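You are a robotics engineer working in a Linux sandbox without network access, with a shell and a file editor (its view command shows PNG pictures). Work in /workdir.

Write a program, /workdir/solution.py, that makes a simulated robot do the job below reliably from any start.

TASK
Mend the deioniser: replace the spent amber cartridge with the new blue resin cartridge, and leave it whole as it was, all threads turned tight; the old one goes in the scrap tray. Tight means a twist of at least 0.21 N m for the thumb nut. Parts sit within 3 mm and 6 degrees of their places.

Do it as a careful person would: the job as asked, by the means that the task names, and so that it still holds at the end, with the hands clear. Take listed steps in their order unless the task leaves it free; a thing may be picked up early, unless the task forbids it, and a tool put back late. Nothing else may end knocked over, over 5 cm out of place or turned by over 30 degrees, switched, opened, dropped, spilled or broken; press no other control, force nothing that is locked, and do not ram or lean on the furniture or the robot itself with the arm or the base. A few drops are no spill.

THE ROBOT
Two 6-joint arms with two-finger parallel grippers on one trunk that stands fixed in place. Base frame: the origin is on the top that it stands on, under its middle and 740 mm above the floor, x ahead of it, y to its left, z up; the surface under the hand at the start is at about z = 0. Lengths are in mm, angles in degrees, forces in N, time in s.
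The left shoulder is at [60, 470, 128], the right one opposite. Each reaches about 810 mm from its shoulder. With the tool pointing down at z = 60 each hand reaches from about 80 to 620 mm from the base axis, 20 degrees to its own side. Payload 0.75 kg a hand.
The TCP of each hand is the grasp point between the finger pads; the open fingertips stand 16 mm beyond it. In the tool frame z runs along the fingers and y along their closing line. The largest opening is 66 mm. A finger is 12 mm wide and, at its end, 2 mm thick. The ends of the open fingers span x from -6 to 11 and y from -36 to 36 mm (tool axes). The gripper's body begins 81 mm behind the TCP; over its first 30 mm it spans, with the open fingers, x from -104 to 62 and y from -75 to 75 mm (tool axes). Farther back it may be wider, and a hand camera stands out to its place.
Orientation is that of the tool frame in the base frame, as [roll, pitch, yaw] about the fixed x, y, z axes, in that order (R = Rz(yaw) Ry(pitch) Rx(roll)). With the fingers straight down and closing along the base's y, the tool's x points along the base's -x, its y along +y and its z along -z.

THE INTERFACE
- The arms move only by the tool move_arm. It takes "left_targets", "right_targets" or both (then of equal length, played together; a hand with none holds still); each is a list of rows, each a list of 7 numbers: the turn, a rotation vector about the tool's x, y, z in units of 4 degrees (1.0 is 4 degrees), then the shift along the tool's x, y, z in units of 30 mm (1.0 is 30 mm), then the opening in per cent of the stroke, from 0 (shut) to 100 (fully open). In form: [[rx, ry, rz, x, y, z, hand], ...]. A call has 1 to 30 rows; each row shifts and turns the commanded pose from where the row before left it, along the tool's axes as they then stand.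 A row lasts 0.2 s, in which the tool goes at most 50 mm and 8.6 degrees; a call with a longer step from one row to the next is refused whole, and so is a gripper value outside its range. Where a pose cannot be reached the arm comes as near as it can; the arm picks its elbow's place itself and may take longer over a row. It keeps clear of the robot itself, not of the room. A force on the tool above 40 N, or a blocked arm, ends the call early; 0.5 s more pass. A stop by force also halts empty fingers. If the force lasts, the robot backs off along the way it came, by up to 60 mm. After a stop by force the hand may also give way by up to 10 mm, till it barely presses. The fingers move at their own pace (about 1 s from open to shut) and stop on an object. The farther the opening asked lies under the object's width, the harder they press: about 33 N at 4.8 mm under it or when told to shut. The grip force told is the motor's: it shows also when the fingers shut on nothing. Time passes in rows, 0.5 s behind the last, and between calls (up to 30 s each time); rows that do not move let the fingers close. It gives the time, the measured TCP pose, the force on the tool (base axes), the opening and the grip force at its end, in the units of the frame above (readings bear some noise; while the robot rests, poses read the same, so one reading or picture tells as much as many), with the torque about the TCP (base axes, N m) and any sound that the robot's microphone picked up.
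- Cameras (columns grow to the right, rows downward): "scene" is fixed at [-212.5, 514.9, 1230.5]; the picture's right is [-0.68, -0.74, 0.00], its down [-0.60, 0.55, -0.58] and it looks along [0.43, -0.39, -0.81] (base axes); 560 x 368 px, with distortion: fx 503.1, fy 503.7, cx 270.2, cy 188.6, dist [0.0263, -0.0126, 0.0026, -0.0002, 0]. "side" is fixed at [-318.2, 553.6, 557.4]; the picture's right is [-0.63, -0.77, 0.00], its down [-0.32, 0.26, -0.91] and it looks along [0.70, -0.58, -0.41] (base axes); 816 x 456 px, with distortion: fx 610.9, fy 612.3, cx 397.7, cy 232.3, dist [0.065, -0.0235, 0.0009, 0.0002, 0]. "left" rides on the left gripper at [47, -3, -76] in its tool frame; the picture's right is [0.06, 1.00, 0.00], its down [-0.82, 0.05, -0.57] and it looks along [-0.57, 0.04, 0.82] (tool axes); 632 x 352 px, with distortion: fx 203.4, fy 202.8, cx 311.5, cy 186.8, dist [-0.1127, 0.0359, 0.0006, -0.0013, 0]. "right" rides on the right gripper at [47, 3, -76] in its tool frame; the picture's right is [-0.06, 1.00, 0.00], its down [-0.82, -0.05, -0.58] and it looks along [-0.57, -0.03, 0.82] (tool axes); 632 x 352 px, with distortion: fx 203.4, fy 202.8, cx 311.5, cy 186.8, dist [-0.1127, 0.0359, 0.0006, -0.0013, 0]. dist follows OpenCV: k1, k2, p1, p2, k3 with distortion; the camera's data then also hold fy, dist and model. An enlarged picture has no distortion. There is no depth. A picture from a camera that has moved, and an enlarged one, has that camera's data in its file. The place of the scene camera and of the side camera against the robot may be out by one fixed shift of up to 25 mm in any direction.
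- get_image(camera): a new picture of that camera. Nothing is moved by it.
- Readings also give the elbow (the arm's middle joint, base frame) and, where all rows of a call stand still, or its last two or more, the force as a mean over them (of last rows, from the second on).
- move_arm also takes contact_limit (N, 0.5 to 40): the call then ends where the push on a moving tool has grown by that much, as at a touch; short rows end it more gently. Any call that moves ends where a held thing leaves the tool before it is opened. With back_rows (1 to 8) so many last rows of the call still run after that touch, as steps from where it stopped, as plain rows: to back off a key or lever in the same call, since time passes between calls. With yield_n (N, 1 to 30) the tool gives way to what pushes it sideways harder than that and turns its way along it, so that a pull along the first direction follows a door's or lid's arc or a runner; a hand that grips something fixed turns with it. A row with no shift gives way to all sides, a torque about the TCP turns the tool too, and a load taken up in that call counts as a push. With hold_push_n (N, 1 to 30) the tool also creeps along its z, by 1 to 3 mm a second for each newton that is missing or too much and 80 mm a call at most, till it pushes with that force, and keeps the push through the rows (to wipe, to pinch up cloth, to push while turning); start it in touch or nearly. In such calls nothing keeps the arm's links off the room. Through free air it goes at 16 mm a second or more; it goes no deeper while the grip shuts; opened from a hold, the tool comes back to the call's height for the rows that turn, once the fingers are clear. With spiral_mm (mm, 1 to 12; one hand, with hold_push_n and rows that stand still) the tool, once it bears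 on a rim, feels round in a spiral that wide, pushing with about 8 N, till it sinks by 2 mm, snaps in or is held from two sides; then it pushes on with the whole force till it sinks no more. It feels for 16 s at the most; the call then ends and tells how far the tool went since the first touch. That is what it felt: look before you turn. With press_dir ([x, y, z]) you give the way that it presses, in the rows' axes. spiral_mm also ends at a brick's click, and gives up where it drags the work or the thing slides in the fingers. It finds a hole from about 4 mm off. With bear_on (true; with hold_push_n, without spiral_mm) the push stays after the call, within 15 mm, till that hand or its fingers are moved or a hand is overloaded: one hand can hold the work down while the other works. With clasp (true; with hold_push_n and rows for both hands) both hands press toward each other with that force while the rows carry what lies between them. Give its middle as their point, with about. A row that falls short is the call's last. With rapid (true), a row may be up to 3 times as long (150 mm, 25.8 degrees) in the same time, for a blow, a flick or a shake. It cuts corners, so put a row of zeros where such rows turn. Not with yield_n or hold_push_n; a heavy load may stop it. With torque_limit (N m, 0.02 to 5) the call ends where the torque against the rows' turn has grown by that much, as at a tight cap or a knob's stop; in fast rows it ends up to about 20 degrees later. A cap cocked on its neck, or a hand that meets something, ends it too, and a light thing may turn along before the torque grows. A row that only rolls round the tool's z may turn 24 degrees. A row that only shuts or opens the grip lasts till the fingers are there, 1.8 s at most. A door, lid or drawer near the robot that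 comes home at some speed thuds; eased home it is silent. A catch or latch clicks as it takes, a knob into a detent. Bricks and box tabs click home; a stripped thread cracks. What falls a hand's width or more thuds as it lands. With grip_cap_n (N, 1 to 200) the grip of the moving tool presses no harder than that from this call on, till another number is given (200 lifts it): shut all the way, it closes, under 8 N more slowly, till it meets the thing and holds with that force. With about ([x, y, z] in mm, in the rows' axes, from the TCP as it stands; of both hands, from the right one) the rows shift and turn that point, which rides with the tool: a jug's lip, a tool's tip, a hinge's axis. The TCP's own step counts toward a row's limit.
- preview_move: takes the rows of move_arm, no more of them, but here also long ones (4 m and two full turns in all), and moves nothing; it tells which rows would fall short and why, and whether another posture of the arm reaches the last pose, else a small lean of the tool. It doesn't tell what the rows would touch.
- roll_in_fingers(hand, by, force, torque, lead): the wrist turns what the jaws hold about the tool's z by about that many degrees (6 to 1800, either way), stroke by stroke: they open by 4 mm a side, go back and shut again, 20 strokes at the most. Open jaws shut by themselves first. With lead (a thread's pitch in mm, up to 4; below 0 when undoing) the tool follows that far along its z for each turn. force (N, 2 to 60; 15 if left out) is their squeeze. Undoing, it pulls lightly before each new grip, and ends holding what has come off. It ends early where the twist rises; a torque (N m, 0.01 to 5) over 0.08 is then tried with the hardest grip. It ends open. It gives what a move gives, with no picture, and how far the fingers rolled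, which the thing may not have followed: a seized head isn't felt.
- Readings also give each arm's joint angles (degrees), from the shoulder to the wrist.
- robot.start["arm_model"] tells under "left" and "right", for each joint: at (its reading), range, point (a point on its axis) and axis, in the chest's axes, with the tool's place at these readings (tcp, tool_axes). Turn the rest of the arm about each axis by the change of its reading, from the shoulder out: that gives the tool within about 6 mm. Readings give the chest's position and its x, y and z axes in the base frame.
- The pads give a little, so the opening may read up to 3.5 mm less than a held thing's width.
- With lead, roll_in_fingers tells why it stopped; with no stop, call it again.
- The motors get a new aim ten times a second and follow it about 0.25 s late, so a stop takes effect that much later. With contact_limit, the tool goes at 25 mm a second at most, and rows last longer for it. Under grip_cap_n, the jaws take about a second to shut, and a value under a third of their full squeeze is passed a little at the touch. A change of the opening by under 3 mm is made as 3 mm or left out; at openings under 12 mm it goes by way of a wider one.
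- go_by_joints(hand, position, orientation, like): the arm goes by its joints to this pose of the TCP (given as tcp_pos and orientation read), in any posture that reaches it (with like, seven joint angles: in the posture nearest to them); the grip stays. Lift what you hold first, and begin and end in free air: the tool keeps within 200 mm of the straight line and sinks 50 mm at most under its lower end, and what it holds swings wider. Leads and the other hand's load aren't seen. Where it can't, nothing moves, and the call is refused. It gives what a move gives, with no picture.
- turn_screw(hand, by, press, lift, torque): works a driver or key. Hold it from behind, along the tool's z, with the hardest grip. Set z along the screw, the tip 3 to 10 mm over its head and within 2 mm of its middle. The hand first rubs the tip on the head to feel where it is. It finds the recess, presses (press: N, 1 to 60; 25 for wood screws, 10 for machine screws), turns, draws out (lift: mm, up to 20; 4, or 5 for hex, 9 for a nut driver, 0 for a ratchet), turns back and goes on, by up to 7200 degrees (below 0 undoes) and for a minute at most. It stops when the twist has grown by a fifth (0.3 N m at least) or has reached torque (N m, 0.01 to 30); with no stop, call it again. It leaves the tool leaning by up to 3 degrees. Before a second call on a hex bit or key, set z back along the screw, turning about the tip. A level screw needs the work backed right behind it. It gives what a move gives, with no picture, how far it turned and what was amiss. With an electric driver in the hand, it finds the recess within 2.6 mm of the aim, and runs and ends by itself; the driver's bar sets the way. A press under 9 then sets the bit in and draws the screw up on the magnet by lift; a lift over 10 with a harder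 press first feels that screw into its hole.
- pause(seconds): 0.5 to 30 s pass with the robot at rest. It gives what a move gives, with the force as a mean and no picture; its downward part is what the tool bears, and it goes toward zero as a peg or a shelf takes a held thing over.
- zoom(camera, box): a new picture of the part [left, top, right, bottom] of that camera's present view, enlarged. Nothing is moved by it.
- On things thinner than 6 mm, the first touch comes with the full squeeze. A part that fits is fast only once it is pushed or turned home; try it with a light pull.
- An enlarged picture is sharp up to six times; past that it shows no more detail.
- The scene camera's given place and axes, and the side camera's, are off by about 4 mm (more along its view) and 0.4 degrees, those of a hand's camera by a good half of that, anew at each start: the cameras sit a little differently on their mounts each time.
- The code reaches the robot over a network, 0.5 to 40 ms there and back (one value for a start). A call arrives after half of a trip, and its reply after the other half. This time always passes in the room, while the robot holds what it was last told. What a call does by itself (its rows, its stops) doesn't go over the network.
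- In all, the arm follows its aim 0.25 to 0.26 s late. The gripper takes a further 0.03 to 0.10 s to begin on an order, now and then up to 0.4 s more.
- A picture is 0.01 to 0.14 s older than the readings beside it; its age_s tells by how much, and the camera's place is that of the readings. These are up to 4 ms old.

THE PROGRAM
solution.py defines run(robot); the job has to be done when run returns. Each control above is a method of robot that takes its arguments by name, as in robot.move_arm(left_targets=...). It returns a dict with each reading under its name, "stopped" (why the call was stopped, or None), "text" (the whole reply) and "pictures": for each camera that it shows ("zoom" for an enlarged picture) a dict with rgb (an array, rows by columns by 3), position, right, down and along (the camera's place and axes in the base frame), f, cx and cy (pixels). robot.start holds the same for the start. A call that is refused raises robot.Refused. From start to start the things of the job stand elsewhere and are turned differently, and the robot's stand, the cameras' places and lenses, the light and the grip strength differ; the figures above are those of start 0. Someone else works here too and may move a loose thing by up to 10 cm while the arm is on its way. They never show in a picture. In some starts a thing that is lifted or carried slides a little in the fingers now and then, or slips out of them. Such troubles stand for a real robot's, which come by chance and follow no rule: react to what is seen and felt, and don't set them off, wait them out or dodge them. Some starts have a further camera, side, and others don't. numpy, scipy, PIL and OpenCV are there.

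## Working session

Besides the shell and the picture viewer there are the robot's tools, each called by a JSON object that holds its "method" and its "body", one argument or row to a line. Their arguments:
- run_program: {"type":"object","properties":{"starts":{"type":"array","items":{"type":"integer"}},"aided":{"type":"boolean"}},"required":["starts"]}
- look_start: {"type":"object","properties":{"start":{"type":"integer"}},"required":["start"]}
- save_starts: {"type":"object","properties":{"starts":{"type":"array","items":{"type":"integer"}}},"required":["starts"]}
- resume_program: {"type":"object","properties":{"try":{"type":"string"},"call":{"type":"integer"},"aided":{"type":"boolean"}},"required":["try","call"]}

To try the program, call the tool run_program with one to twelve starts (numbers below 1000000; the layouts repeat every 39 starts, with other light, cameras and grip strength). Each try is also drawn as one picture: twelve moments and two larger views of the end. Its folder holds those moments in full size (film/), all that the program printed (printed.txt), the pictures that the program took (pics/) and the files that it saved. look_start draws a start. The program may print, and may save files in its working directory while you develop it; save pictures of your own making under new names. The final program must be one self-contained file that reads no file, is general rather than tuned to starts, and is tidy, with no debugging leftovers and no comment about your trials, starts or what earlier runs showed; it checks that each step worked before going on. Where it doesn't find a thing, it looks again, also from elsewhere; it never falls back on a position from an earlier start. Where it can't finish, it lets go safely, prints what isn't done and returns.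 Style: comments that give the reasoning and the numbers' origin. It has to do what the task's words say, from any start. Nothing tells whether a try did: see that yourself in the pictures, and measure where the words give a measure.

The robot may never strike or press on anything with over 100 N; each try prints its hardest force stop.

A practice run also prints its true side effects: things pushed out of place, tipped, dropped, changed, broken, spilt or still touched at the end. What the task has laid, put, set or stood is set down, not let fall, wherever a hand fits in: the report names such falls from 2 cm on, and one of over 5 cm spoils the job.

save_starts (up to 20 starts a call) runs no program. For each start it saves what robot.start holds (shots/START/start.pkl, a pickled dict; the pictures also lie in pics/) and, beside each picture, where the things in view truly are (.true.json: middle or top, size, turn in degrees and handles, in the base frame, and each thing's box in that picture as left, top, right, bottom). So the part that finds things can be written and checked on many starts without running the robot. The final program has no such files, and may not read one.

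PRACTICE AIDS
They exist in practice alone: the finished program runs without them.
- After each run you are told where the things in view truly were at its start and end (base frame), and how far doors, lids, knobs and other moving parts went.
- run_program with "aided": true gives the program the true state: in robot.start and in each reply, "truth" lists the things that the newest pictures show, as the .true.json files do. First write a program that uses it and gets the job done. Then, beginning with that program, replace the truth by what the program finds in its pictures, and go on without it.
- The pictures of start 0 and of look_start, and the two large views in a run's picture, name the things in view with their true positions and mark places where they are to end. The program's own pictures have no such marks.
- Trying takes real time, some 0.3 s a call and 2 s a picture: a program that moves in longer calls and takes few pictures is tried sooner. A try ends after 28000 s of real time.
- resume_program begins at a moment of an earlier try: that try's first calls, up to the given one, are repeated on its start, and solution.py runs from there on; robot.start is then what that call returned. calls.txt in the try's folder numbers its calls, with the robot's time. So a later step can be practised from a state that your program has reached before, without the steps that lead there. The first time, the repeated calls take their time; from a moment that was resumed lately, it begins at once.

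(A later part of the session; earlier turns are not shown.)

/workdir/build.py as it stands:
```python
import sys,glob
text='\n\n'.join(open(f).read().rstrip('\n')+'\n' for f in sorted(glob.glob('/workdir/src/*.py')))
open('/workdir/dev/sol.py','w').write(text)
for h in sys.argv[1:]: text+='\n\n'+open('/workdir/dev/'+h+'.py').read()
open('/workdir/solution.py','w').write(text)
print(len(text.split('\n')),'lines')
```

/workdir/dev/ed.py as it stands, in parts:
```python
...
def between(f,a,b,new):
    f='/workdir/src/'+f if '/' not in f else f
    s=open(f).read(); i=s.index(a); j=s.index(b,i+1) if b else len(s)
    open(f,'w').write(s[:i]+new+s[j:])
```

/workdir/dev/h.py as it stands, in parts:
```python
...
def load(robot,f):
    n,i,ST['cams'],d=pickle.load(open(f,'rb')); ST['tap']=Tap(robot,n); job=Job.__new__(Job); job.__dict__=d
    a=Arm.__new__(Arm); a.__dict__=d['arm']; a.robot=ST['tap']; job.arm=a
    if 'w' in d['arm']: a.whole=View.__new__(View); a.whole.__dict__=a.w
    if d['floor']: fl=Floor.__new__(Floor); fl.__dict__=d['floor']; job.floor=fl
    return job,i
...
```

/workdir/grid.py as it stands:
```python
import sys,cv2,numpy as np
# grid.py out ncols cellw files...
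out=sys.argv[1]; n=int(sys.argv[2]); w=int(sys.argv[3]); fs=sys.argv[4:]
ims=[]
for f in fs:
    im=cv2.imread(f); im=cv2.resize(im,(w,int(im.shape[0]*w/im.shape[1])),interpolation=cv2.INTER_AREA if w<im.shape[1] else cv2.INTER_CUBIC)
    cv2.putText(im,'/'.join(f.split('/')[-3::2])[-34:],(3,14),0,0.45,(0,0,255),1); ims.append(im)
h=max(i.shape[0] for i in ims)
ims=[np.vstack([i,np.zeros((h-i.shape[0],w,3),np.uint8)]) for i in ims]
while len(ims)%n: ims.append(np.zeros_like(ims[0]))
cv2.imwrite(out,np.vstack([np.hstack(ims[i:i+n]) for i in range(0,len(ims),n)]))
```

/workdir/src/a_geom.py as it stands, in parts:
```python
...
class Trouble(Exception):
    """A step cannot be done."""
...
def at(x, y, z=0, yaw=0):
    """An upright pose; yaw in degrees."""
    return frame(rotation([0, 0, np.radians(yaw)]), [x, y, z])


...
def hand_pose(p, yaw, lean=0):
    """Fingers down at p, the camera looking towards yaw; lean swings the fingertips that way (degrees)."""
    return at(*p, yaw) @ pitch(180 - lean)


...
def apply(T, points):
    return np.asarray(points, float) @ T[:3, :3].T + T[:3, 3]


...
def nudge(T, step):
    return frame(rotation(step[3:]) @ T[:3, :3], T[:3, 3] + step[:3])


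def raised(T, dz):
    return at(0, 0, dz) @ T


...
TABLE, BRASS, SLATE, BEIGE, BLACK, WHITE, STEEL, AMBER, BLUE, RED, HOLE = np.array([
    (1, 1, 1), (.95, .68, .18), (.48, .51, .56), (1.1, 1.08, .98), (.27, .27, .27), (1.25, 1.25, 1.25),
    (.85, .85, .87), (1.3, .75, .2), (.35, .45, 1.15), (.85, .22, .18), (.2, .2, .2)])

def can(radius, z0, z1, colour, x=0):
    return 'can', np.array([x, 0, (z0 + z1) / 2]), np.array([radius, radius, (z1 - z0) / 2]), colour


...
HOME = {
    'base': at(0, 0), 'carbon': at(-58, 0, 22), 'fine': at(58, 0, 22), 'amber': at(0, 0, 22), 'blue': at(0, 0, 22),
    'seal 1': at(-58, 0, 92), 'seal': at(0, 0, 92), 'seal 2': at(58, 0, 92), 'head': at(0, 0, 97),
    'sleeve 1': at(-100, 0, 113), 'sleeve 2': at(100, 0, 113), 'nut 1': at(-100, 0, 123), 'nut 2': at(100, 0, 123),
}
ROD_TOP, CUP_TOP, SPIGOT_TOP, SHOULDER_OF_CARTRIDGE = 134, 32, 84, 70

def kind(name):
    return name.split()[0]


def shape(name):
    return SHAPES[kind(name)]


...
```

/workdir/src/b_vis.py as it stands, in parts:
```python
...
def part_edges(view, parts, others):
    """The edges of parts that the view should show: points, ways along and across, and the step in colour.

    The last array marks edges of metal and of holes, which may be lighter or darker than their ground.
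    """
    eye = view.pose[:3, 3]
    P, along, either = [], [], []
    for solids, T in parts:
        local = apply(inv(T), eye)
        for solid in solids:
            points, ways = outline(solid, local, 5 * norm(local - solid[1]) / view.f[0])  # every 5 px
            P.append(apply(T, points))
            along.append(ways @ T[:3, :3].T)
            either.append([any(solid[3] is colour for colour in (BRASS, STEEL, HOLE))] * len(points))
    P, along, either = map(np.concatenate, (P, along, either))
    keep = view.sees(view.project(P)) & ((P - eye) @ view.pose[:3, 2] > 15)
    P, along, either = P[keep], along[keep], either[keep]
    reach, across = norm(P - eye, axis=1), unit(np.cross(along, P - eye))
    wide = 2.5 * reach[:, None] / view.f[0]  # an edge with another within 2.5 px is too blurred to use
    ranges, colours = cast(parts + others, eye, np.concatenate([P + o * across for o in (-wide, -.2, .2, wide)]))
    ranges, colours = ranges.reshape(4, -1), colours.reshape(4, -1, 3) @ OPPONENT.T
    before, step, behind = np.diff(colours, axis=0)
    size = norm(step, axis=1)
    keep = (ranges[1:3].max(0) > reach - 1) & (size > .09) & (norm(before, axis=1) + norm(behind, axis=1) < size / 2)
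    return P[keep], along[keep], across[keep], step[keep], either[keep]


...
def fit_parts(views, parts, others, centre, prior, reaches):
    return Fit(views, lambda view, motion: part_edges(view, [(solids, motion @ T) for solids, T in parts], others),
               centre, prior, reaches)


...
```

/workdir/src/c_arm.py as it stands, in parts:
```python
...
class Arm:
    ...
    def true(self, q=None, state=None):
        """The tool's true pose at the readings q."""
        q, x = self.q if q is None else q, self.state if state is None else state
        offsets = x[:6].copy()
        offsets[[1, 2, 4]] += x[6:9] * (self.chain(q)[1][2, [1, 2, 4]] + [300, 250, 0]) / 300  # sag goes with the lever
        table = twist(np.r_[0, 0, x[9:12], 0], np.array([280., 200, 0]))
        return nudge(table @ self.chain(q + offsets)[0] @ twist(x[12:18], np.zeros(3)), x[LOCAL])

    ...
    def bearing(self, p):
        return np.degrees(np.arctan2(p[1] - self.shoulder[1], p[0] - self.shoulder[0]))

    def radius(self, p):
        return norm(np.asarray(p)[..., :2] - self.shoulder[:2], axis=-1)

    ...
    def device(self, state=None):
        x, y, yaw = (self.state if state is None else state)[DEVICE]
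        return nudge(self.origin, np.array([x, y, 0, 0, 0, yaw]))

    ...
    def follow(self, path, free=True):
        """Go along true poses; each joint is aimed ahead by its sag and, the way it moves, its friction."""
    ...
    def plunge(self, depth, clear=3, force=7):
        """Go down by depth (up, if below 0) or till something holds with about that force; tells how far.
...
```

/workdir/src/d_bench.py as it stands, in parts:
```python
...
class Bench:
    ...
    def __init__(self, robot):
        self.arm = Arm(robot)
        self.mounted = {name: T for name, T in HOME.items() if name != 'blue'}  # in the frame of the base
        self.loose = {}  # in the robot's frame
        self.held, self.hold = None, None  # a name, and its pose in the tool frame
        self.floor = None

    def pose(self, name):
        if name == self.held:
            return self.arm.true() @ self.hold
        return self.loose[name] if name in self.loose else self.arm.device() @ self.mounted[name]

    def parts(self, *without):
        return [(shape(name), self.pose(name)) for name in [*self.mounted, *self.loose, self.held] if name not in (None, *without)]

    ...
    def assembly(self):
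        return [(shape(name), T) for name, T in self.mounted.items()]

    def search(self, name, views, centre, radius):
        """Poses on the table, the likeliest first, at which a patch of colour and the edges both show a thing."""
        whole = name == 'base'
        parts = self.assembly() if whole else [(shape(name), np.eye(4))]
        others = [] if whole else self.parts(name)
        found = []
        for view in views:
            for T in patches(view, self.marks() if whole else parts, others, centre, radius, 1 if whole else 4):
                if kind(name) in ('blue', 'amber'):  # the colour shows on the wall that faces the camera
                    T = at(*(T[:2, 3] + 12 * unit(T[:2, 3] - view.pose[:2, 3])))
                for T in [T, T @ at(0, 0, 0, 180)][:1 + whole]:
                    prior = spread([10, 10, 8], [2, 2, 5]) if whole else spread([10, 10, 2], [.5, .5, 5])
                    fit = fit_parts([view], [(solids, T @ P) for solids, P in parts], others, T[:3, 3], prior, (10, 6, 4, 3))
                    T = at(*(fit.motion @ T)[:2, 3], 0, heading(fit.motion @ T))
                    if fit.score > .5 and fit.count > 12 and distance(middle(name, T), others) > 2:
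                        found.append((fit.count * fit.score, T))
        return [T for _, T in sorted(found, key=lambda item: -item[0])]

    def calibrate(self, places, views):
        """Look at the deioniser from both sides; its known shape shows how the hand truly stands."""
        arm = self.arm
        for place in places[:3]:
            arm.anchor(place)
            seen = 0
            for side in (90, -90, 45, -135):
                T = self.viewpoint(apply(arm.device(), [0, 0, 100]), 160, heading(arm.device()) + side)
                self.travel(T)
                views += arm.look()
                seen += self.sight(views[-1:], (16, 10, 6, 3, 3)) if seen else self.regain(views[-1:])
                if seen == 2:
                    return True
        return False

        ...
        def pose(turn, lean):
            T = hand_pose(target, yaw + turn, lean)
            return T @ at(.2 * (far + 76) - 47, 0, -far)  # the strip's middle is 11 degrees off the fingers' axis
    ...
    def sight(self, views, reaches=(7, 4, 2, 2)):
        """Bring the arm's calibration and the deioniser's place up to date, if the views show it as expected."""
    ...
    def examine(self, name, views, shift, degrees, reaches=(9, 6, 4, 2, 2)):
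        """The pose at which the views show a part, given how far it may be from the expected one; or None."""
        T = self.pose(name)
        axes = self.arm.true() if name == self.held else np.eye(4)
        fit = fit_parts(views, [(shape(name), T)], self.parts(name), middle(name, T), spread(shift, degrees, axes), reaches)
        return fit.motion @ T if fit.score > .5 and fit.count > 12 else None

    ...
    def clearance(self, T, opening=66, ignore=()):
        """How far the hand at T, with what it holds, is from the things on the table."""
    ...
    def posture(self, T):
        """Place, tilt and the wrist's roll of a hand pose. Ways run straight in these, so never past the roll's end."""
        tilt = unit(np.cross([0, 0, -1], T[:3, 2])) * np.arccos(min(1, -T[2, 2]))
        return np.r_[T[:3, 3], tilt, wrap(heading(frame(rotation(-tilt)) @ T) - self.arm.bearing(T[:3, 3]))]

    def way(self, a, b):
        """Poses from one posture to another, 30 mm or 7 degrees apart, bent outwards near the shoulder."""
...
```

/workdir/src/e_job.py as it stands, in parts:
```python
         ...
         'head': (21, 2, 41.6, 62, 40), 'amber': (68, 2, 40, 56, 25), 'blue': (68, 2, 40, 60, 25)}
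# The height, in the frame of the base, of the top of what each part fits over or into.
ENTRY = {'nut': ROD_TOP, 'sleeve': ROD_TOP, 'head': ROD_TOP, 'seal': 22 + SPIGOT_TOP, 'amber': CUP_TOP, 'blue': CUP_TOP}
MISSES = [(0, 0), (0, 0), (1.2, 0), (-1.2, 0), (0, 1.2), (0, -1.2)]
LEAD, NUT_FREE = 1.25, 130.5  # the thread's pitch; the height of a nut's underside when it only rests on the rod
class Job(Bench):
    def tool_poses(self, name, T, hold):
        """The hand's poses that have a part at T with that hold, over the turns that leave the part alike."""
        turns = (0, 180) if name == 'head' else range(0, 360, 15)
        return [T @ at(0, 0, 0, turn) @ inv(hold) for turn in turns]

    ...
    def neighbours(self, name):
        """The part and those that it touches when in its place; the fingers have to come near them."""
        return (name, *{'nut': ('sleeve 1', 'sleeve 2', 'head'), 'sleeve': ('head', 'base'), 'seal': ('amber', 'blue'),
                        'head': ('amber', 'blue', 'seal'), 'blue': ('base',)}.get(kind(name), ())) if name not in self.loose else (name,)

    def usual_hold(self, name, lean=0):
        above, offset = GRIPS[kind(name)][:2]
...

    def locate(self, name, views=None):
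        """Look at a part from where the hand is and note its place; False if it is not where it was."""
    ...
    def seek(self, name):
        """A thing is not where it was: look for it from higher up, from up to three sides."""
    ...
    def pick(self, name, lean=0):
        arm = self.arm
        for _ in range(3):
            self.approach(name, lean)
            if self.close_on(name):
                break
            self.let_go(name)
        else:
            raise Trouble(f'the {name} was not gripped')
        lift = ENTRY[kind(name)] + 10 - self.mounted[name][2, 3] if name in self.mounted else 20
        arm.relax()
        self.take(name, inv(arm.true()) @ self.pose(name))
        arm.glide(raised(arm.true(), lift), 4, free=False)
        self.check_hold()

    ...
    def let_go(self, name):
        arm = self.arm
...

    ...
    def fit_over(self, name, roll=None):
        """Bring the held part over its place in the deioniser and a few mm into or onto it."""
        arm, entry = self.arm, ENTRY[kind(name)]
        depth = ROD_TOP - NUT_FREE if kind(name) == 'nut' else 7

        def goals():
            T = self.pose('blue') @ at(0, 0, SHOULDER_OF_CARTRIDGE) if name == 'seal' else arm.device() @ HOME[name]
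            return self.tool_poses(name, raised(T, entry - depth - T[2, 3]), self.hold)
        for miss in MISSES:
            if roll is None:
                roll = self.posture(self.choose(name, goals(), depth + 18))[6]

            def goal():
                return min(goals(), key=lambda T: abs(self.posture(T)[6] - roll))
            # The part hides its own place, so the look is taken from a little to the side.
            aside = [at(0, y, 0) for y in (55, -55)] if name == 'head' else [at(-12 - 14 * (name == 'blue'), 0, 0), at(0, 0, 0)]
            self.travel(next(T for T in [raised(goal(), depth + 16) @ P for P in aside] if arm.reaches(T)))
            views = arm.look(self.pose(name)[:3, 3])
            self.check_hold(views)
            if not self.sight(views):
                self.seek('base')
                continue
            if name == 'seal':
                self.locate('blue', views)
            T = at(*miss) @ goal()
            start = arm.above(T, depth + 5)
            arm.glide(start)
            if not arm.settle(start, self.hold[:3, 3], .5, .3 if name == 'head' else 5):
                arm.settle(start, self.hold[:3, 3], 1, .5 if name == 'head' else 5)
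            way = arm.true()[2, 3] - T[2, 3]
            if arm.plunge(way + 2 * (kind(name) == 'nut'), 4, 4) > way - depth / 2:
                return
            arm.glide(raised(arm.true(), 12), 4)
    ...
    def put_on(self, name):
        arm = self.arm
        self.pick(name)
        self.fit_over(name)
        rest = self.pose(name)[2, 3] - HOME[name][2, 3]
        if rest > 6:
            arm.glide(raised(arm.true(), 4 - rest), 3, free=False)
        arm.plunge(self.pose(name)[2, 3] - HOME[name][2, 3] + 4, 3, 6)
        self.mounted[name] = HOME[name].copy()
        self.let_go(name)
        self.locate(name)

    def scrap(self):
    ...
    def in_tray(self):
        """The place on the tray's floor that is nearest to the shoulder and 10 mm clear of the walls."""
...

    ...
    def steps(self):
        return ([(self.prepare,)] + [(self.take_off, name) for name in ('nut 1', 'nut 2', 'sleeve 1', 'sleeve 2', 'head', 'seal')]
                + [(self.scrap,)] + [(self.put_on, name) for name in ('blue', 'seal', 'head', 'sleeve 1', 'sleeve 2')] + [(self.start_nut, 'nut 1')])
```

{"method": "resume_program", "body": {
  "try": "023_start0",
  "call": 274,
  "aided": true
}}

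```text
start 0: the program crashed; ended at 371 s after 0 calls; force stops 0; side effects: none; picture: runs/024_start0/film.png
truly, at the start (base frame, mm): deioniser base middle [277.0, 216.0, 67.0], turned -105.0 degrees; carbon cartridge middle [292.0, 272.0, 64.0], turned -105.0 degrees; blue resin cartridge middle [445.0, 102.0, 42.0], turned -34.0 degrees; fine filter cartridge middle [262.0, 160.0, 64.0], turned -105.0 degrees; deioniser head middle [277.0, 216.0, 105.0], turned -105.0 degrees; pressure sleeve middle [302.0, 313.0, 118.0], turned -105.0 degrees; pressure sleeve middle [252.0, 119.0, 118.0], turned -105.0 degrees; thumb nut middle [302.0, 313.0, 131.0], turned -105.0 degrees; thumb nut middle [252.0, 119.0, 131.0], turned -105.0 degrees; spent amber cartridge middle [277.0, 216.0, 64.0], turned -105.0 degrees; spent tray top [336.0, -62.0, 4.0], turned -101.0 degrees; sealing ring middle [265.0, -430.0, 16.0], turned -90.0 degrees; sonde body middle [390.0, -430.0, 38.0], turned -90.0 degrees; seal rest middle [265.0, -430.0, 7.0], turned -90.0 degrees; battery middle [298.0, -305.0, 30.0], turned -90.0 degrees; battery middle [252.0, -305.0, 30.0], turned -90.0 degrees
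truly, at the end (base frame, mm): deioniser base middle [277.0, 216.0, 67.0], turned -105.0 degrees; carbon cartridge middle [292.0, 272.0, 64.0], turned -105.0 degrees; cartridge seal middle [292.0, 272.0, 95.0], turned -105.0 degrees; blue resin cartridge middle [445.0, 102.0, 42.0], turned -34.0 degrees; fine filter cartridge middle [262.0, 160.0, 64.0], turned -105.0 degrees; cartridge seal middle [262.0, 160.0, 95.0], turned -105.0 degrees; deioniser head middle [384.0, 455.0, 8.0], turned -45.0 degrees; pressure sleeve middle [145.0, 99.0, 5.0], turned 76.0 degrees; pressure sleeve middle [415.0, 298.0, 5.0], turned -104.0 degrees; thumb nut middle [72.0, 148.0, 8.0], turned -28.0 degrees; thumb nut middle [144.0, 196.0, 8.0], turned 19.0 degrees; spent amber cartridge middle [277.0, 216.0, 64.0], turned -105.0 degrees; spent tray top [336.0, -62.0, 4.0], turned -101.0 degrees; hose coupling middle [172.0, 650.0, 6.0], turned -90.0 degrees; hose coupling middle [172.0, 694.0, 6.0], turned -90.0 degrees; sealing ring middle [265.0, -430.0, 16.0], turned -90.0 degrees
Traceback (most recent call last):
  File "solution.py", line 1333, in run
    if CFG.get('resume'): job,first=load(robot,'/workdir/runs/'+CFG['resume'])
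                                    ~~~~^^^^^^^^^^^^^^^^^^^^^^^^^^^^^^^^^^^^^^
  File "solution.py", line 1328, in load
    if 'w' in d['arm']: a.whole=View.__new__(View); a.whole.__dict__=a.w
       ^^^^^^^^^^^^^^^
TypeError: argument of type 'Arm' is not iterable
```

```bash
cd /workdir; sed -i "s/if 'w' in d\['arm'\]/if 'w' in a.__dict__/" dev/h.py; python build.py h
```

```text
1341 lines
```

{"method": "resume_program", "body": {
  "try": "023_start0",
  "call": 274,
  "aided": true
}}

```text
start 0: the program ran to its end; ended at 384 s after 12 calls; force stops 0; side effects: di spent is still touched; picture: runs/025_start0/film.png
truly, at the start (base frame, mm): deioniser base middle [277.0, 216.0, 67.0], turned -105.0 degrees; carbon cartridge middle [292.0, 272.0, 64.0], turned -105.0 degrees; blue resin cartridge middle [445.0, 102.0, 42.0], turned -34.0 degrees; fine filter cartridge middle [262.0, 160.0, 64.0], turned -105.0 degrees; deioniser head middle [277.0, 216.0, 105.0], turned -105.0 degrees; pressure sleeve middle [302.0, 313.0, 118.0], turned -105.0 degrees; pressure sleeve middle [252.0, 119.0, 118.0], turned -105.0 degrees; thumb nut middle [302.0, 313.0, 131.0], turned -105.0 degrees; thumb nut middle [252.0, 119.0, 131.0], turned -105.0 degrees; spent amber cartridge middle [277.0, 216.0, 64.0], turned -105.0 degrees; spent tray top [336.0, -62.0, 4.0], turned -101.0 degrees; sealing ring middle [265.0, -430.0, 16.0], turned -90.0 degrees; sonde body middle [390.0, -430.0, 38.0], turned -90.0 degrees; seal rest middle [265.0, -430.0, 7.0], turned -90.0 degrees; battery middle [298.0, -305.0, 30.0], turned -90.0 degrees; battery middle [252.0, -305.0, 30.0], turned -90.0 degrees
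truly, at the end (base frame, mm): deioniser base middle [277.0, 216.0, 67.0], turned -105.0 degrees; carbon cartridge middle [292.0, 272.0, 64.0], turned -105.0 degrees; cartridge seal middle [292.0, 272.0, 95.0], turned -105.0 degrees; blue resin cartridge middle [445.0, 102.0, 42.0], turned -34.0 degrees; cartridge seal middle [300.0, 411.0, 3.0], turned 61.0 degrees; fine filter cartridge middle [262.0, 160.0, 64.0], turned -105.0 degrees; cartridge seal middle [262.0, 160.0, 95.0], turned -105.0 degrees; deioniser head middle [384.0, 455.0, 8.0], turned -45.0 degrees; pressure sleeve middle [145.0, 99.0, 5.0], turned 76.0 degrees; pressure sleeve middle [415.0, 298.0, 5.0], turned -104.0 degrees; thumb nut middle [72.0, 148.0, 8.0], turned -28.0 degrees; thumb nut middle [144.0, 196.0, 8.0], turned 19.0 degrees; spent amber cartridge middle [276.0, 218.0, 84.0], turned -104.0 degrees; spent tray top [336.0, -62.0, 4.0], turned -101.0 degrees; scrap tray middle [336.0, -62.0, 12.0], turned -101.0 degrees; sealing ring middle [265.0, -430.0, 16.0], turned -90.0 degrees
'step%02d@%d'%(i+1,ST['tap'].n),end=' ')
                                    ~^^^^
  File "solution.py", line 1194, in scrap
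    self.travel(raised(goal, 40))
    ~~~~~~~~~~~^^^^^^^^^^^^^^^^^^
  File "solution.py", line 1283, in g
    n=ST['tap'].n; r=f(self,*a,**k); after(self,r,ST['tap'].n-n,*a,**k); return r
                     ~^^^^^^^^^^^^^
  File "solution.py", line 947, in travel
    raise Trouble('there is no free way for the hand')
<run_path>.Trouble: there is no free way for the hand

real 7 s cpu 1
```

```bash
cd /workdir/runs/025_start0; cut -c1-150 log.txt
```

```text
[274] == STEP 7 scrap
[275]  travel [276.3 220.2 139.4] roll 109 r 330 err [-0.3  0.1 -0.4  0.   0.3  0.2]
[278]    sight [-0.1 -0.   0.1 -0.1  0.  -0. ] sc 0.85/793
[278]    ex amber [-0.1 -0.   0.1 -0.   0.   0. ] sc 0.85/308
[279]    settle True 0 [ 0.2 -1.  -1.2] [0.  0.4 0.1]
[281]    plunge 25.4 of 25.4 n2 Fz -0.3 z 90.1
[283]    grip 0 25 w 39.0 22.0 dev [-4.4  0.7 90.3]
[286]    ex amber [-0.   0.3  0.3  0.1 -0.2  0. ] sc 0.64/203
[286]   hold amber [ 5.   0.1 67.8] [-0.5 -0.3]
[286] Traceback (most recent call last):
  File "solution.py", line 1337, in run
    log('== STEP',i,f.__name__,*a); f(*a); save(job,i+1); print('step%02d@%d'%(i+1,ST['tap'].n),end=' ')
                                    ~^^^^
  File "solution.py", line 1194, in scrap
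    self.travel(raised(goal, 40))
    ~~~~~~~~~~~^^^^^^^^^^^^^^^^^^
  File "solution.py", line 1283, in g
    n=ST['tap'].n; r=f(self,*a,**k); after(self,r,ST['tap'].n-n,*a,**k); return r
                     ~^^^^^^^^^^^^^
  File "solution.py", line 947, in travel
    raise Trouble('there is no free way for the hand')
<run_path>.Trouble: there is no free way for the hand
```

```bash
cd /workdir; python - <<'EOF'
import sys; sys.path.insert(0,'dev'); from ed import *
between('c_arm.py',"    def reaches(","    # -- calibration",'''    def headroom(self, T):
        """How much higher than T the hand can go.

        The wrist lies 201 mm behind the TCP; the arm is 606 mm long up to it and needs some bend.
        """
        wrist = apply(T, [0, 0, -201])
        return np.sqrt(max(598 ** 2 - self.radius(wrist) ** 2, 0)) + self.shoulder[2] - wrist[2]

    def reaches(self, T):
        return self.headroom(T) > 0 and self.radius(apply(T, [0, 0, -201])) > 125

''')
between('d_bench.py',"    def way(",None,'''    def way(self, a, b):
        """Poses from one posture to another, 30 mm or 7 degrees apart, kept off the shoulder and within reach."""
        arm, d = self.arm, b - a
        n = int(max(norm(d[:3]) / 30, np.degrees(norm(d[3:6])) / 5, abs(d[6]) / 7) + .98)
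        nearest = min(180, arm.radius(a), arm.radius(b))
        poses = []
        for c in np.linspace(a, b, n + 1)[1:]:
            c[:2] = arm.shoulder[:2] + (c[:2] - arm.shoulder[:2]) * max(1, nearest / arm.radius(c))
            T = nudge(hand_pose(c[:3], c[6] + arm.bearing(c)), np.r_[0, 0, 0, c[3:6]])
            poses.append(raised(T, min(0, arm.headroom(T))))
        return poses

    def travel(self, T):
        """Up, across and down to T, at the lowest height that clears everything by 20 mm."""
        arm, now = self.arm, self.arm.true()
        a, b = self.posture(now), self.posture(T)
        ways = []
        for z in np.arange(0, 240, 15) + max(a[2], b[2]):
            up, over = np.r_[a[:2], z, a[3:]], np.r_[b[:2], z, b[3:]]
            across = self.way(up, over)
            room = min([self.clearance(P, arm.width) for P in across[:-1] if self.floor] + [20])
            ways.append((room, -z, up, across, over))
            if room == 20:
                break
        room, _, up, across, over = max(ways, key=lambda way: way[:2])
        if room < 3:
            raise Trouble('there is no free way for the hand')
        up[2], over[2] = min(up[2], a[2] + max(0, arm.headroom(now))), min(over[2], b[2] + arm.headroom(T))
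        arm.follow(self.way(a, up) + across + self.way(over, b) or [T])
''')
between('e_job.py',"        for lean in range(0, 40, 5):","        self.pick('amber', lean)",'''        T = self.in_tray()
        T = at(*T[:3, 3], arm.bearing(T[:3, 3]))
        lean = next((lean for lean in range(0, 35, 5) if arm.headroom(T @ inv(self.usual_hold('amber', lean))) > 85), 35)
''')
EOF
python build.py h
```

```text
1348 lines
```

{"method": "resume_program", "body": {
  "try": "023_start0",
  "call": 274,
  "aided": true
}}

```text
start 0: the program ran to its end; ended at 502 s after 112 calls; force stops 0; side effects: none; picture: runs/026_start0/film.png
truly, at the start (base frame, mm): deioniser base middle [277.0, 216.0, 67.0], turned -105.0 degrees; carbon cartridge middle [292.0, 272.0, 64.0], turned -105.0 degrees; blue resin cartridge middle [445.0, 102.0, 42.0], turned -34.0 degrees; fine filter cartridge middle [262.0, 160.0, 64.0], turned -105.0 degrees; deioniser head middle [277.0, 216.0, 105.0], turned -105.0 degrees; pressure sleeve middle [302.0, 313.0, 118.0], turned -105.0 degrees; pressure sleeve middle [252.0, 119.0, 118.0], turned -105.0 degrees; thumb nut middle [302.0, 313.0, 131.0], turned -105.0 degrees; thumb nut middle [252.0, 119.0, 131.0], turned -105.0 degrees; spent amber cartridge middle [277.0, 216.0, 64.0], turned -105.0 degrees; spent tray top [336.0, -62.0, 4.0], turned -101.0 degrees; sealing ring middle [265.0, -430.0, 16.0], turned -90.0 degrees; sonde body middle [390.0, -430.0, 38.0], turned -90.0 degrees; seal rest middle [265.0, -430.0, 7.0], turned -90.0 degrees; battery middle [298.0, -305.0, 30.0], turned -90.0 degrees; battery middle [252.0, -305.0, 30.0], turned -90.0 degrees
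truly, at the end (base frame, mm): deioniser base middle [277.0, 216.0, 67.0], turned -105.0 degrees; carbon cartridge middle [292.0, 275.0, 65.0], turned -104.0 degrees; cartridge seal middle [293.0, 277.0, 96.0], turned -104.0 degrees; blue resin cartridge middle [279.0, 224.0, 67.0], turned -40.0 degrees; cartridge seal middle [300.0, 411.0, 3.0], turned 61.0 degrees; fine filter cartridge middle [262.0, 160.0, 64.0], turned -105.0 degrees; cartridge seal middle [262.0, 160.0, 95.0], turned -124.0 degrees; deioniser head middle [384.0, 455.0, 8.0], turned -45.0 degrees; pressure sleeve middle [145.0, 99.0, 5.0], turned 76.0 degrees; pressure sleeve middle [415.0, 298.0, 5.0], turned -104.0 degrees; thumb nut middle [72.0, 148.0, 8.0], turned -28.0 degrees; thumb nut middle [144.0, 196.0, 8.0], turned 19.0 degrees; spent amber cartridge middle [303.0, -41.0, 46.0], turned -117.0 degrees; spent tray top [336.0, -62.0, 4.0], turned -101.0 degrees; sealing ring middle [265.0, -430.0, 16.0], turned -90.0 degrees; sonde body middle [390.0, -430.0, 38.0], turned -90.0 degrees
step08@300 step09@346 Traceback (most recent call last):
  File "solution.py", line 1344, in run
    log('== STEP',i,f.__name__,*a); f(*a); save(job,i+1); print('step%02d@%d'%(i+1,ST['tap'].n),end=' ')
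                                    ~^^^^
  File "solution.py", line 1182, in put_on
    self.pick(name)
    ~~~~~~~~~^^^^^^
  File "solution.py", line 1083, in pick
    raise Trouble(f'the {name} was not gripped')
<run_path>.Trouble: the seal was not gripped

real 59 s cpu 6
```

```bash
cd /workdir/runs/026_start0; cut -c1-150 log.txt
```

```text
[274] == STEP 7 scrap
[276]  travel [275.3 216.4 139.6] roll -39 r 332 err [-0.9 -1.8  0.1 -0.   0.4 -0.3]
[279]    sight [-0.2  0.   0.1  0.   0.  -0. ] sc 0.76/693
[279]    ex amber [ 0.1  0.1  0.1  0.  -0.   0. ] sc 0.83/303
[281]    settle True 1 [ 0.5 -1.1  0.2] [-0.2 -0.2  0.2]
[282]    plunge 23.6 of 24.2 n1 Fz 1.1 z 90.8
[284]    grip 0 25 w 39.0 21.8 dev [ 0.1  1.4 90.7]
[287]    ex amber [-0.1  0.3  0.3 -0.5  0.4  0. ] sc 0.60/186
[287]   hold amber [ 6.2 -0.4 68. ] [-4.2  0.7]
[288]  travel [298.6 -43.2 112.3] roll -37 r 565 err [-4.5 -1.6 -1.2 -0.2  0.5 -0.1]
[290]    ex tray [ 1.3  1.8  0.5 -0.  -0.1  0.4] sc 0.52/162
[291]  travel [299.8 -41.6 112.8] roll -36 r 564 err [-2.4  0.8 -1.   0.1  0.3  0.4]
[292]    ex amber [-0.3  0.5  1.1 -0.1  0.3  0. ] sc 0.72/230
[292]   hold amber [ 6.4 -0.9 66.9] [-4.1  1. ]
[297]    plunge 5.0 of 11.0 n4 Fz 8.4 z 72.9
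[300] == STEP 8 put_on blue
[301]  travel [443.8  97.1 117.4] roll -45 r 535 err [ 0.2 -0.4  2.2 -0.1 -0.3 -0.1]
[304]    ex blue [ 0.3  5.5 -0.  -0.2 -0.1  0. ] sc 0.62/237
[307]    settle True 2 [-0.4 -0.2  1.4] [ 0.1 -0.1 -0.2]
[309]    plunge 24.9 of 23.0 n2 Fz 0.4 z 66.1
[311]    grip 0 25 w 38.4 21.9 dev [ 69.6 191.5  65.4]
[314]    ex blue [ 0.2 -0.2 -0.1 -0.4 -0.1  0. ] sc 0.58/172
[314]   hold blue [ 0.6  0.3 65.5] [ 0.3 -0.2]
[315]  travel [275.5 191.4 113.4] roll -36 r 352 err [ -7.2 -10.4   0.4  -1.2   0.9  -1. ]
[317]    ex blue [ 0.  -0.8  0.2 -0.8 -0.  -0. ] sc 0.04/17
[317]   hold blue [ 0.6  0.3 65.5] [ 0.3 -0.2]
[317]    sight [-0.1 -0.4 -0.1 -0.  -0.   0. ] sc 0.70/239
[332]    settle False 14 [-1.1  1.1  0.6] [-0.   0.6 -1.8]
[333]    settle True 1 [-0.7  0.3  1.2] [ 0.2 -0.   0.1]
[337]    plunge 10.5 of 10.7 n4 Fz 0.8 z 90.7
[341]    plunge 7.3 of 7.2 n4 Fz 3.3 z 83.4
[346]    sight [-0.1  0.2 -0.1  0.  -0.  -0. ] sc 0.35/356
[346] == STEP 9 put_on seal
[348]  travel [298.3 416.7  53.4] roll 87 r 244 err [0.2 2.7 0.4 0.8 0.  0.1]
[351]    ex seal [-0.5 -0.1  0.1  0.  -0.   0. ] sc 0.90/209
[355]    settle True 3 [-0.8 -0.1  0. ] [-0.1 -0.1 -0.2]
[357]    plunge 8.3 of 8.4 n2 Fz -0.4 z 20.1
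[359]    grip 0 18 w 21.6 14.6 dev [-197.   -27.7   20.3]
[363]  travel [297.8 416.6  53.5] roll 87 r 243 err [0.  0.2 0.5 0.1 0.3 0.1]
[366]    ex seal [0.1 0.1 0.1 0.  0.  0. ] sc 0.95/219
[367]    settle True 0 [0.7 0.3 1. ] [ 0.  -0.1  0.1]
[369]    plunge 8.5 of 7.4 n2 Fz 0.6 z 19.1
[371]    grip 0 18 w 21.2 15.5 dev [-196.8  -27.6   19.2]
[375]  travel [297.9 416.7  53.6] roll 87 r 243 err [ 1.9 -0.1  1.4 -0.  -0.3  0.5]
[378]    ex seal [-0.1 -0.5  0.1  0.   0.  -0. ] sc 0.95/222
[379]    settle True 0 [ 0.3  0.  -0.6] [0.1 0.  0.1]
[381]    plunge 8.7 of 9.0 n2 Fz 1.9 z 20.6
[383]    grip 0 18 w 21.4 16.0 dev [-197.1  -27.4   20.7]
[386] Traceback (most recent call last):
  File "solution.py", line 1344, in run
    log('== STEP',i,f.__name__,*a); f(*a); save(job,i+1); print('step%02d@%d'%(i+1,ST['tap'].n),end=' ')
                                    ~^^^^
  File "solution.py", line 1182, in put_on
    self.pick(name)
    ~~~~~~~~~^^^^^^
  File "solution.py", line 1083, in pick
    raise Trouble(f'the {name} was not gripped')
<run_path>.Trouble: the seal was not gripped
```

```bash
cd /workdir; cat > dev/x1.py <<'EOF'
def run(robot):
    robot.zoom(camera='left',box=[230,110,400,206])
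    for i in range(2):
        r=robot.move_arm(left_targets=[[0,0,0,0,0,-.2,0]]*2); print(r['left_grip_width'],r['left_gripper_force'])
    robot.zoom(camera='left',box=[230,110,400,206])
EOF
cp dev/x1.py solution.py; cd runs/026_start0; sed -n '355,361p' calls.txt | cut -c1-200; head -3 calls.txt | cut -c1-200; python ../../grid.py ../../v/g.png 1 1264 f0317_exblue* f0346* f0351*
```

```text
355 472.9 s move_arm
356 473.8 s move_arm
357 474.8 s move_arm
358 475.5 s move_arm
359 477.1 s move_arm
360 477.8 s move_arm
361 479.1 s move_arm
1 1.6 s move_arm
2 1.6 s get_image
3 1.6 s zoom
```

{"method": "resume_program", "body": {
  "try": "026_start0",
  "call": 359,
  "aided": true
}}

```text
start 0: the program ran to its end; ended at 479 s after 4 calls; force stops 0; side effects: di seal1 is still touched; picture: runs/027_start0/film.png
truly, at the start (base frame, mm): deioniser base middle [277.0, 216.0, 67.0], turned -105.0 degrees; carbon cartridge middle [292.0, 272.0, 64.0], turned -105.0 degrees; blue resin cartridge middle [445.0, 102.0, 42.0], turned -34.0 degrees; fine filter cartridge middle [262.0, 160.0, 64.0], turned -105.0 degrees; deioniser head middle [277.0, 216.0, 105.0], turned -105.0 degrees; pressure sleeve middle [302.0, 313.0, 118.0], turned -105.0 degrees; pressure sleeve middle [252.0, 119.0, 118.0], turned -105.0 degrees; thumb nut middle [302.0, 313.0, 131.0], turned -105.0 degrees; thumb nut middle [252.0, 119.0, 131.0], turned -105.0 degrees; spent amber cartridge middle [277.0, 216.0, 64.0], turned -105.0 degrees; spent tray top [336.0, -62.0, 4.0], turned -101.0 degrees; sealing ring middle [265.0, -430.0, 16.0], turned -90.0 degrees; sonde body middle [390.0, -430.0, 38.0], turned -90.0 degrees; seal rest middle [265.0, -430.0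, 7.0], turned -90.0 degrees; battery middle [298.0, -305.0, 30.0], turned -90.0 degrees; battery middle [252.0, -305.0, 30.0], turned -90.0 degrees
truly, at the end (base frame, mm): deioniser base middle [277.0, 216.0, 67.0], turned -105.0 degrees; carbon cartridge middle [292.0, 275.0, 65.0], turned -104.0 degrees; cartridge seal middle [293.0, 277.0, 96.0], turned -104.0 degrees; blue resin cartridge middle [279.0, 224.0, 67.0], turned -40.0 degrees; cartridge seal middle [297.0, 412.0, 22.0], turned 61.0 degrees; fine filter cartridge middle [262.0, 160.0, 64.0], turned -105.0 degrees; cartridge seal middle [262.0, 160.0, 95.0], turned -124.0 degrees; deioniser head middle [384.0, 455.0, 8.0], turned -45.0 degrees; pressure sleeve middle [145.0, 99.0, 5.0], turned 76.0 degrees; pressure sleeve middle [415.0, 298.0, 5.0], turned -104.0 degrees; thumb nut middle [72.0, 148.0, 8.0], turned -28.0 degrees; thumb nut middle [144.0, 196.0, 8.0], turned 19.0 degrees; spent amber cartridge middle [303.0, -41.0, 46.0], turned -117.0 degrees; spent tray top [336.0, -62.0, 4.0], turned -101.0 degrees; sealing ring middle [265.0, -430.0, 16.0], turned -90.0 degrees; sonde body middle [390.0, -430.0, 38.0], turned -90.0 degrees
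21.2 16.1
21.2 16.0
```

View /workdir/v/g.png

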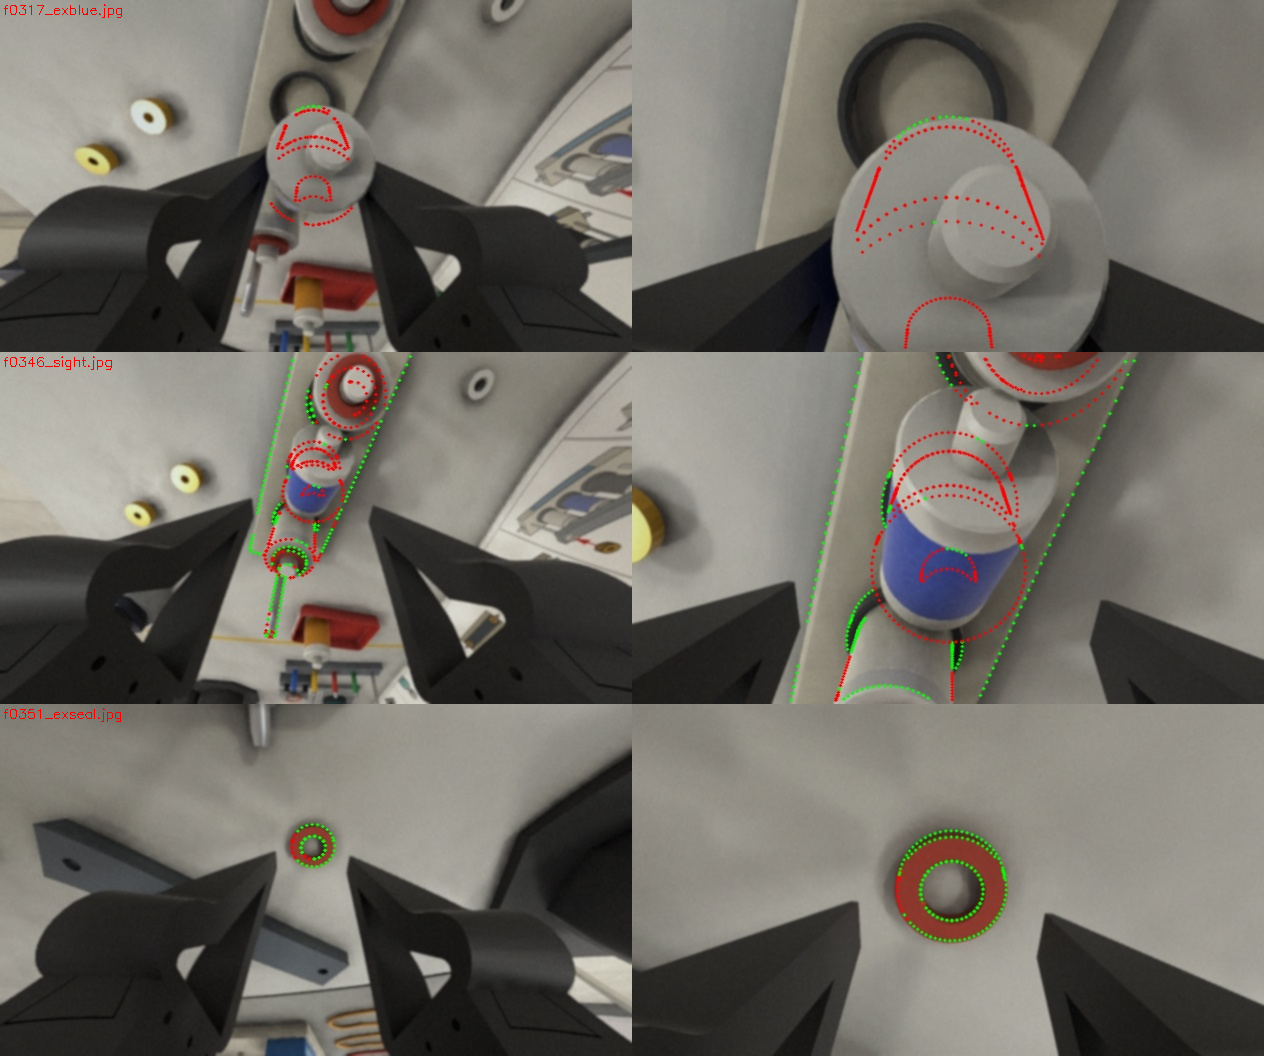

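```bash
cd /workdir; python grid.py v/g.png 2 632 $(ls runs/027_start0/pics/*zoom.png | tail -2)
```

```text
(no output)
```

View /workdir/v/g.png

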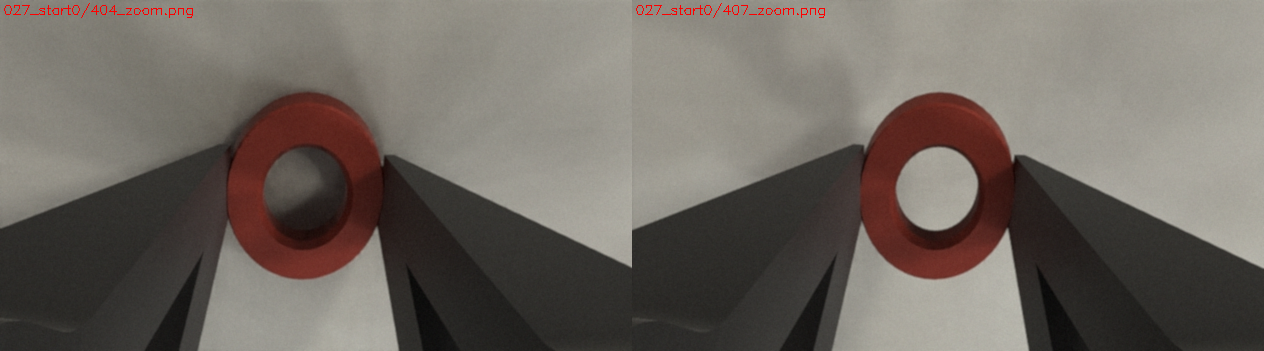

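```bash
cd /workdir; python - <<'EOF'
import sys; sys.path.insert(0,'dev'); from ed import *
sub('b_vis.py',("    return P[keep], along[keep], across[keep], step[keep], either[keep]","    return P[keep], along[keep], across[keep], step[keep], (either | (size < .45))[keep]"),
("    The last array marks edges of metal and of holes, which may be lighter or darker than their ground.","    The last array marks edges that the light may turn either way: weak ones, and those of metal and of holes."))
sub('a_geom.py',("def can(radius, z0, z1, colour, x=0):","def can(radius, z0, z1, colour, x=0):"),
("ROD_TOP, CUP_TOP,","SEAL_ON_CARTRIDGE = [can(13.4, 69.5, 75, RED)]\nROD_TOP, CUP_TOP,"))
sub('d_bench.py',
("        self.floor = None\n","        self.floor, self.seal_rides = None, False\n"),
("    def parts(self, *without):\n        return [(shape(name), self.pose(name))","""    def solids(self, name):
        return shape(name) + SEAL_ON_CARTRIDGE * (name == 'blue' and self.seal_rides)

    def parts(self, *without):
        return [(self.solids(name), self.pose(name))"""),
("else [(shape(name), np.eye(4))]","else [(self.solids(name), np.eye(4))]"),
("return [(shape(name), T) for name, T in self.mounted.items()]","return [(self.solids(name), T) for name, T in self.mounted.items()]"),
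("fit_parts(views, [(shape(name), T)]","fit_parts(views, [(self.solids(name), T)]"))
sub('e_job.py',
("""        arm, entry = self.arm, ENTRY[kind(name)]
""","""        arm = self.arm
"""),
("""            T = self.pose('blue') @ at(0, 0, SHOULDER_OF_CARTRIDGE) if name == 'seal' else arm.device() @ HOME[name]
            return self.tool_poses(name, raised(T, entry - depth - T[2, 3]), self.hold)
""","""            return self.tool_poses(name, raised(self.home(name), WAY_ON[kind(name)] - depth), self.hold)
"""),
("""else [at(-12 - 14 * (name == 'blue'), 0, 0), at(0, 0, 0)]
            self.travel(next(T for T in [raised(goal(), depth + 16) @ P for P in aside] if arm.reaches(T)))
""","""else [at(-12, 0, 0)]
            over = raised(goal(), depth + 16)
            self.travel(next((over @ P for P in aside if arm.reaches(over @ P) and self.clearance(over @ P, arm.width) > 12), over))
"""),
("""            if not self.sight(views):
                self.seek('base')
                continue
            if name == 'seal':
                self.locate('blue', views)
""","""            if not (self.locate('blue', views) if name == 'seal' else self.sight(views)):
                self.seek('blue' if name == 'seal' else 'base')
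                continue
"""),
("""# The height, in the frame of the base, of the top of what each part fits over or into.
ENTRY = {'nut': ROD_TOP, 'sleeve': ROD_TOP, 'head': ROD_TOP, 'seal': 22 + SPIGOT_TOP, 'amber': CUP_TOP, 'blue': CUP_TOP}
""","""# How far each part goes down a rod or a spigot, or into a cup.
WAY_ON = {'nut': 11, 'sleeve': 21, 'head': 37, 'seal': 14, 'amber': 10, 'blue': 10}
"""),
("lift = ENTRY[kind(name)] + 10 - self.mounted[name][2, 3] if name in self.mounted else 20","lift = WAY_ON[kind(name)] + 10 if name in self.mounted else 20"),
("""        rest = self.pose(name)[2, 3] - HOME[name][2, 3]
""","""        home = self.home(name)
        rest = self.pose(name)[2, 3] - home[2, 3]
"""),
("""        arm.plunge(self.pose(name)[2, 3] - HOME[name][2, 3] + 4, 3, 6)
        self.mounted[name] = HOME[name].copy()
        self.let_go(name)
        self.locate(name)
""","""        arm.plunge(self.pose(name)[2, 3] - home[2, 3] + 4, 3, 5)
        if name == 'seal':
            self.seal_rides = True
        else:
            self.mounted[name] = HOME[name].copy()
        if name == 'blue':
            self.seal_rides, self.mounted['seal'] = False, HOME['seal']
        self.let_go(name)
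        self.locate('blue' if name == 'seal' else name)

    def home(self, name):
        return self.pose('blue') @ at(0, 0, SHOULDER_OF_CARTRIDGE) if name == 'seal' else self.arm.device() @ HOME[name]
"""),
("'sleeve 2', 'head', 'seal')]\n                + [(self.scrap,)] + [(self.put_on, name) for name in ('blue', 'seal', 'head',","'sleeve 2', 'head')]\n                + [(self.put_on, 'seal'), (self.scrap,)] + [(self.put_on, name) for name in ('blue', 'head',"),
("'blue': ('base',)}.get(kind(name), ())) if name not in self.loose else (name,)","'blue': ('base',)}.get(kind(name), ())) if name not in self.loose else (name,)"))
sub('/workdir/dev/h.py',("job.__dict__=d\n","job.__dict__={'seal_rides':False}|d; d=job.__dict__\n"))
EOF
echo '{"resume":"023_start0/step06.pkl"}' > dev/cfg.json; python build.py h
```

```text
1359 lines
```

{"method": "resume_program", "body": {
  "try": "023_start0",
  "call": 251,
  "aided": true
}}

```text
start 0: the program ran to its end; ended at 609 s after 244 calls; force stops 0; side effects: di nut0 is still touched; picture: runs/028_start0/film.png
truly, at the start (base frame, mm): deioniser base middle [277.0, 216.0, 67.0], turned -105.0 degrees; carbon cartridge middle [292.0, 272.0, 64.0], turned -105.0 degrees; blue resin cartridge middle [445.0, 102.0, 42.0], turned -34.0 degrees; fine filter cartridge middle [262.0, 160.0, 64.0], turned -105.0 degrees; deioniser head middle [277.0, 216.0, 105.0], turned -105.0 degrees; pressure sleeve middle [302.0, 313.0, 118.0], turned -105.0 degrees; pressure sleeve middle [252.0, 119.0, 118.0], turned -105.0 degrees; thumb nut middle [302.0, 313.0, 131.0], turned -105.0 degrees; thumb nut middle [252.0, 119.0, 131.0], turned -105.0 degrees; spent amber cartridge middle [277.0, 216.0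, 64.0], turned -105.0 degrees; spent tray top [336.0, -62.0, 4.0], turned -101.0 degrees; sealing ring middle [265.0, -430.0, 16.0], turned -90.0 degrees; sonde body middle [390.0, -430.0, 38.0], turned -90.0 degrees; seal rest middle [265.0, -430.0, 7.0], turned -90.0 degrees; battery middle [298.0, -305.0, 30.0], turned -90.0 degrees; battery middle [252.0, -305.0, 30.0], turned -90.0 degrees
truly, at the end (base frame, mm): deioniser base middle [277.0, 216.0, 67.0], turned -105.0 degrees; carbon cartridge middle [292.0, 272.0, 64.0], turned -104.0 degrees; blue resin cartridge middle [277.0, 216.0, 64.0], turned -34.0 degrees; fine filter cartridge middle [262.0, 160.0, 64.0], turned -105.0 degrees; deioniser head middle [277.0, 215.0, 105.0], turned -104.0 degrees; pressure sleeve middle [302.0, 312.0, 118.0], turned 120.0 degrees; pressure sleeve middle [252.0, 120.0, 118.0], turned -135.0 degrees; thumb nut middle [302.0, 313.0, 138.0], turned 138.0 degrees; thumb nut middle [144.0, 196.0, 8.0], turned 19.0 degrees; spent amber cartridge middle [302.0, -47.0, 46.0], turned -114.0 degrees; spent tray top [336.0, -62.0, 4.0], turned -101.0 degrees; sealing ring middle [265.0, -430.0, 16.0], turned -90.0 degrees; sonde body middle [390.0, -430.0, 38.0], turned -90.0 degrees; seal rest middle [265.0, -430.0, 7.0], turned -90.0 degrees; battery middle [298.0, -305.0, 30.0], turned -90.0 degrees; leaflet middle [609.0, 164.0, 133.0], turned -90.0 degrees
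step07@287 step08@316 step09@359 step10@394 step11@430 step12@469 step13@495 real 175 s cpu 13
```

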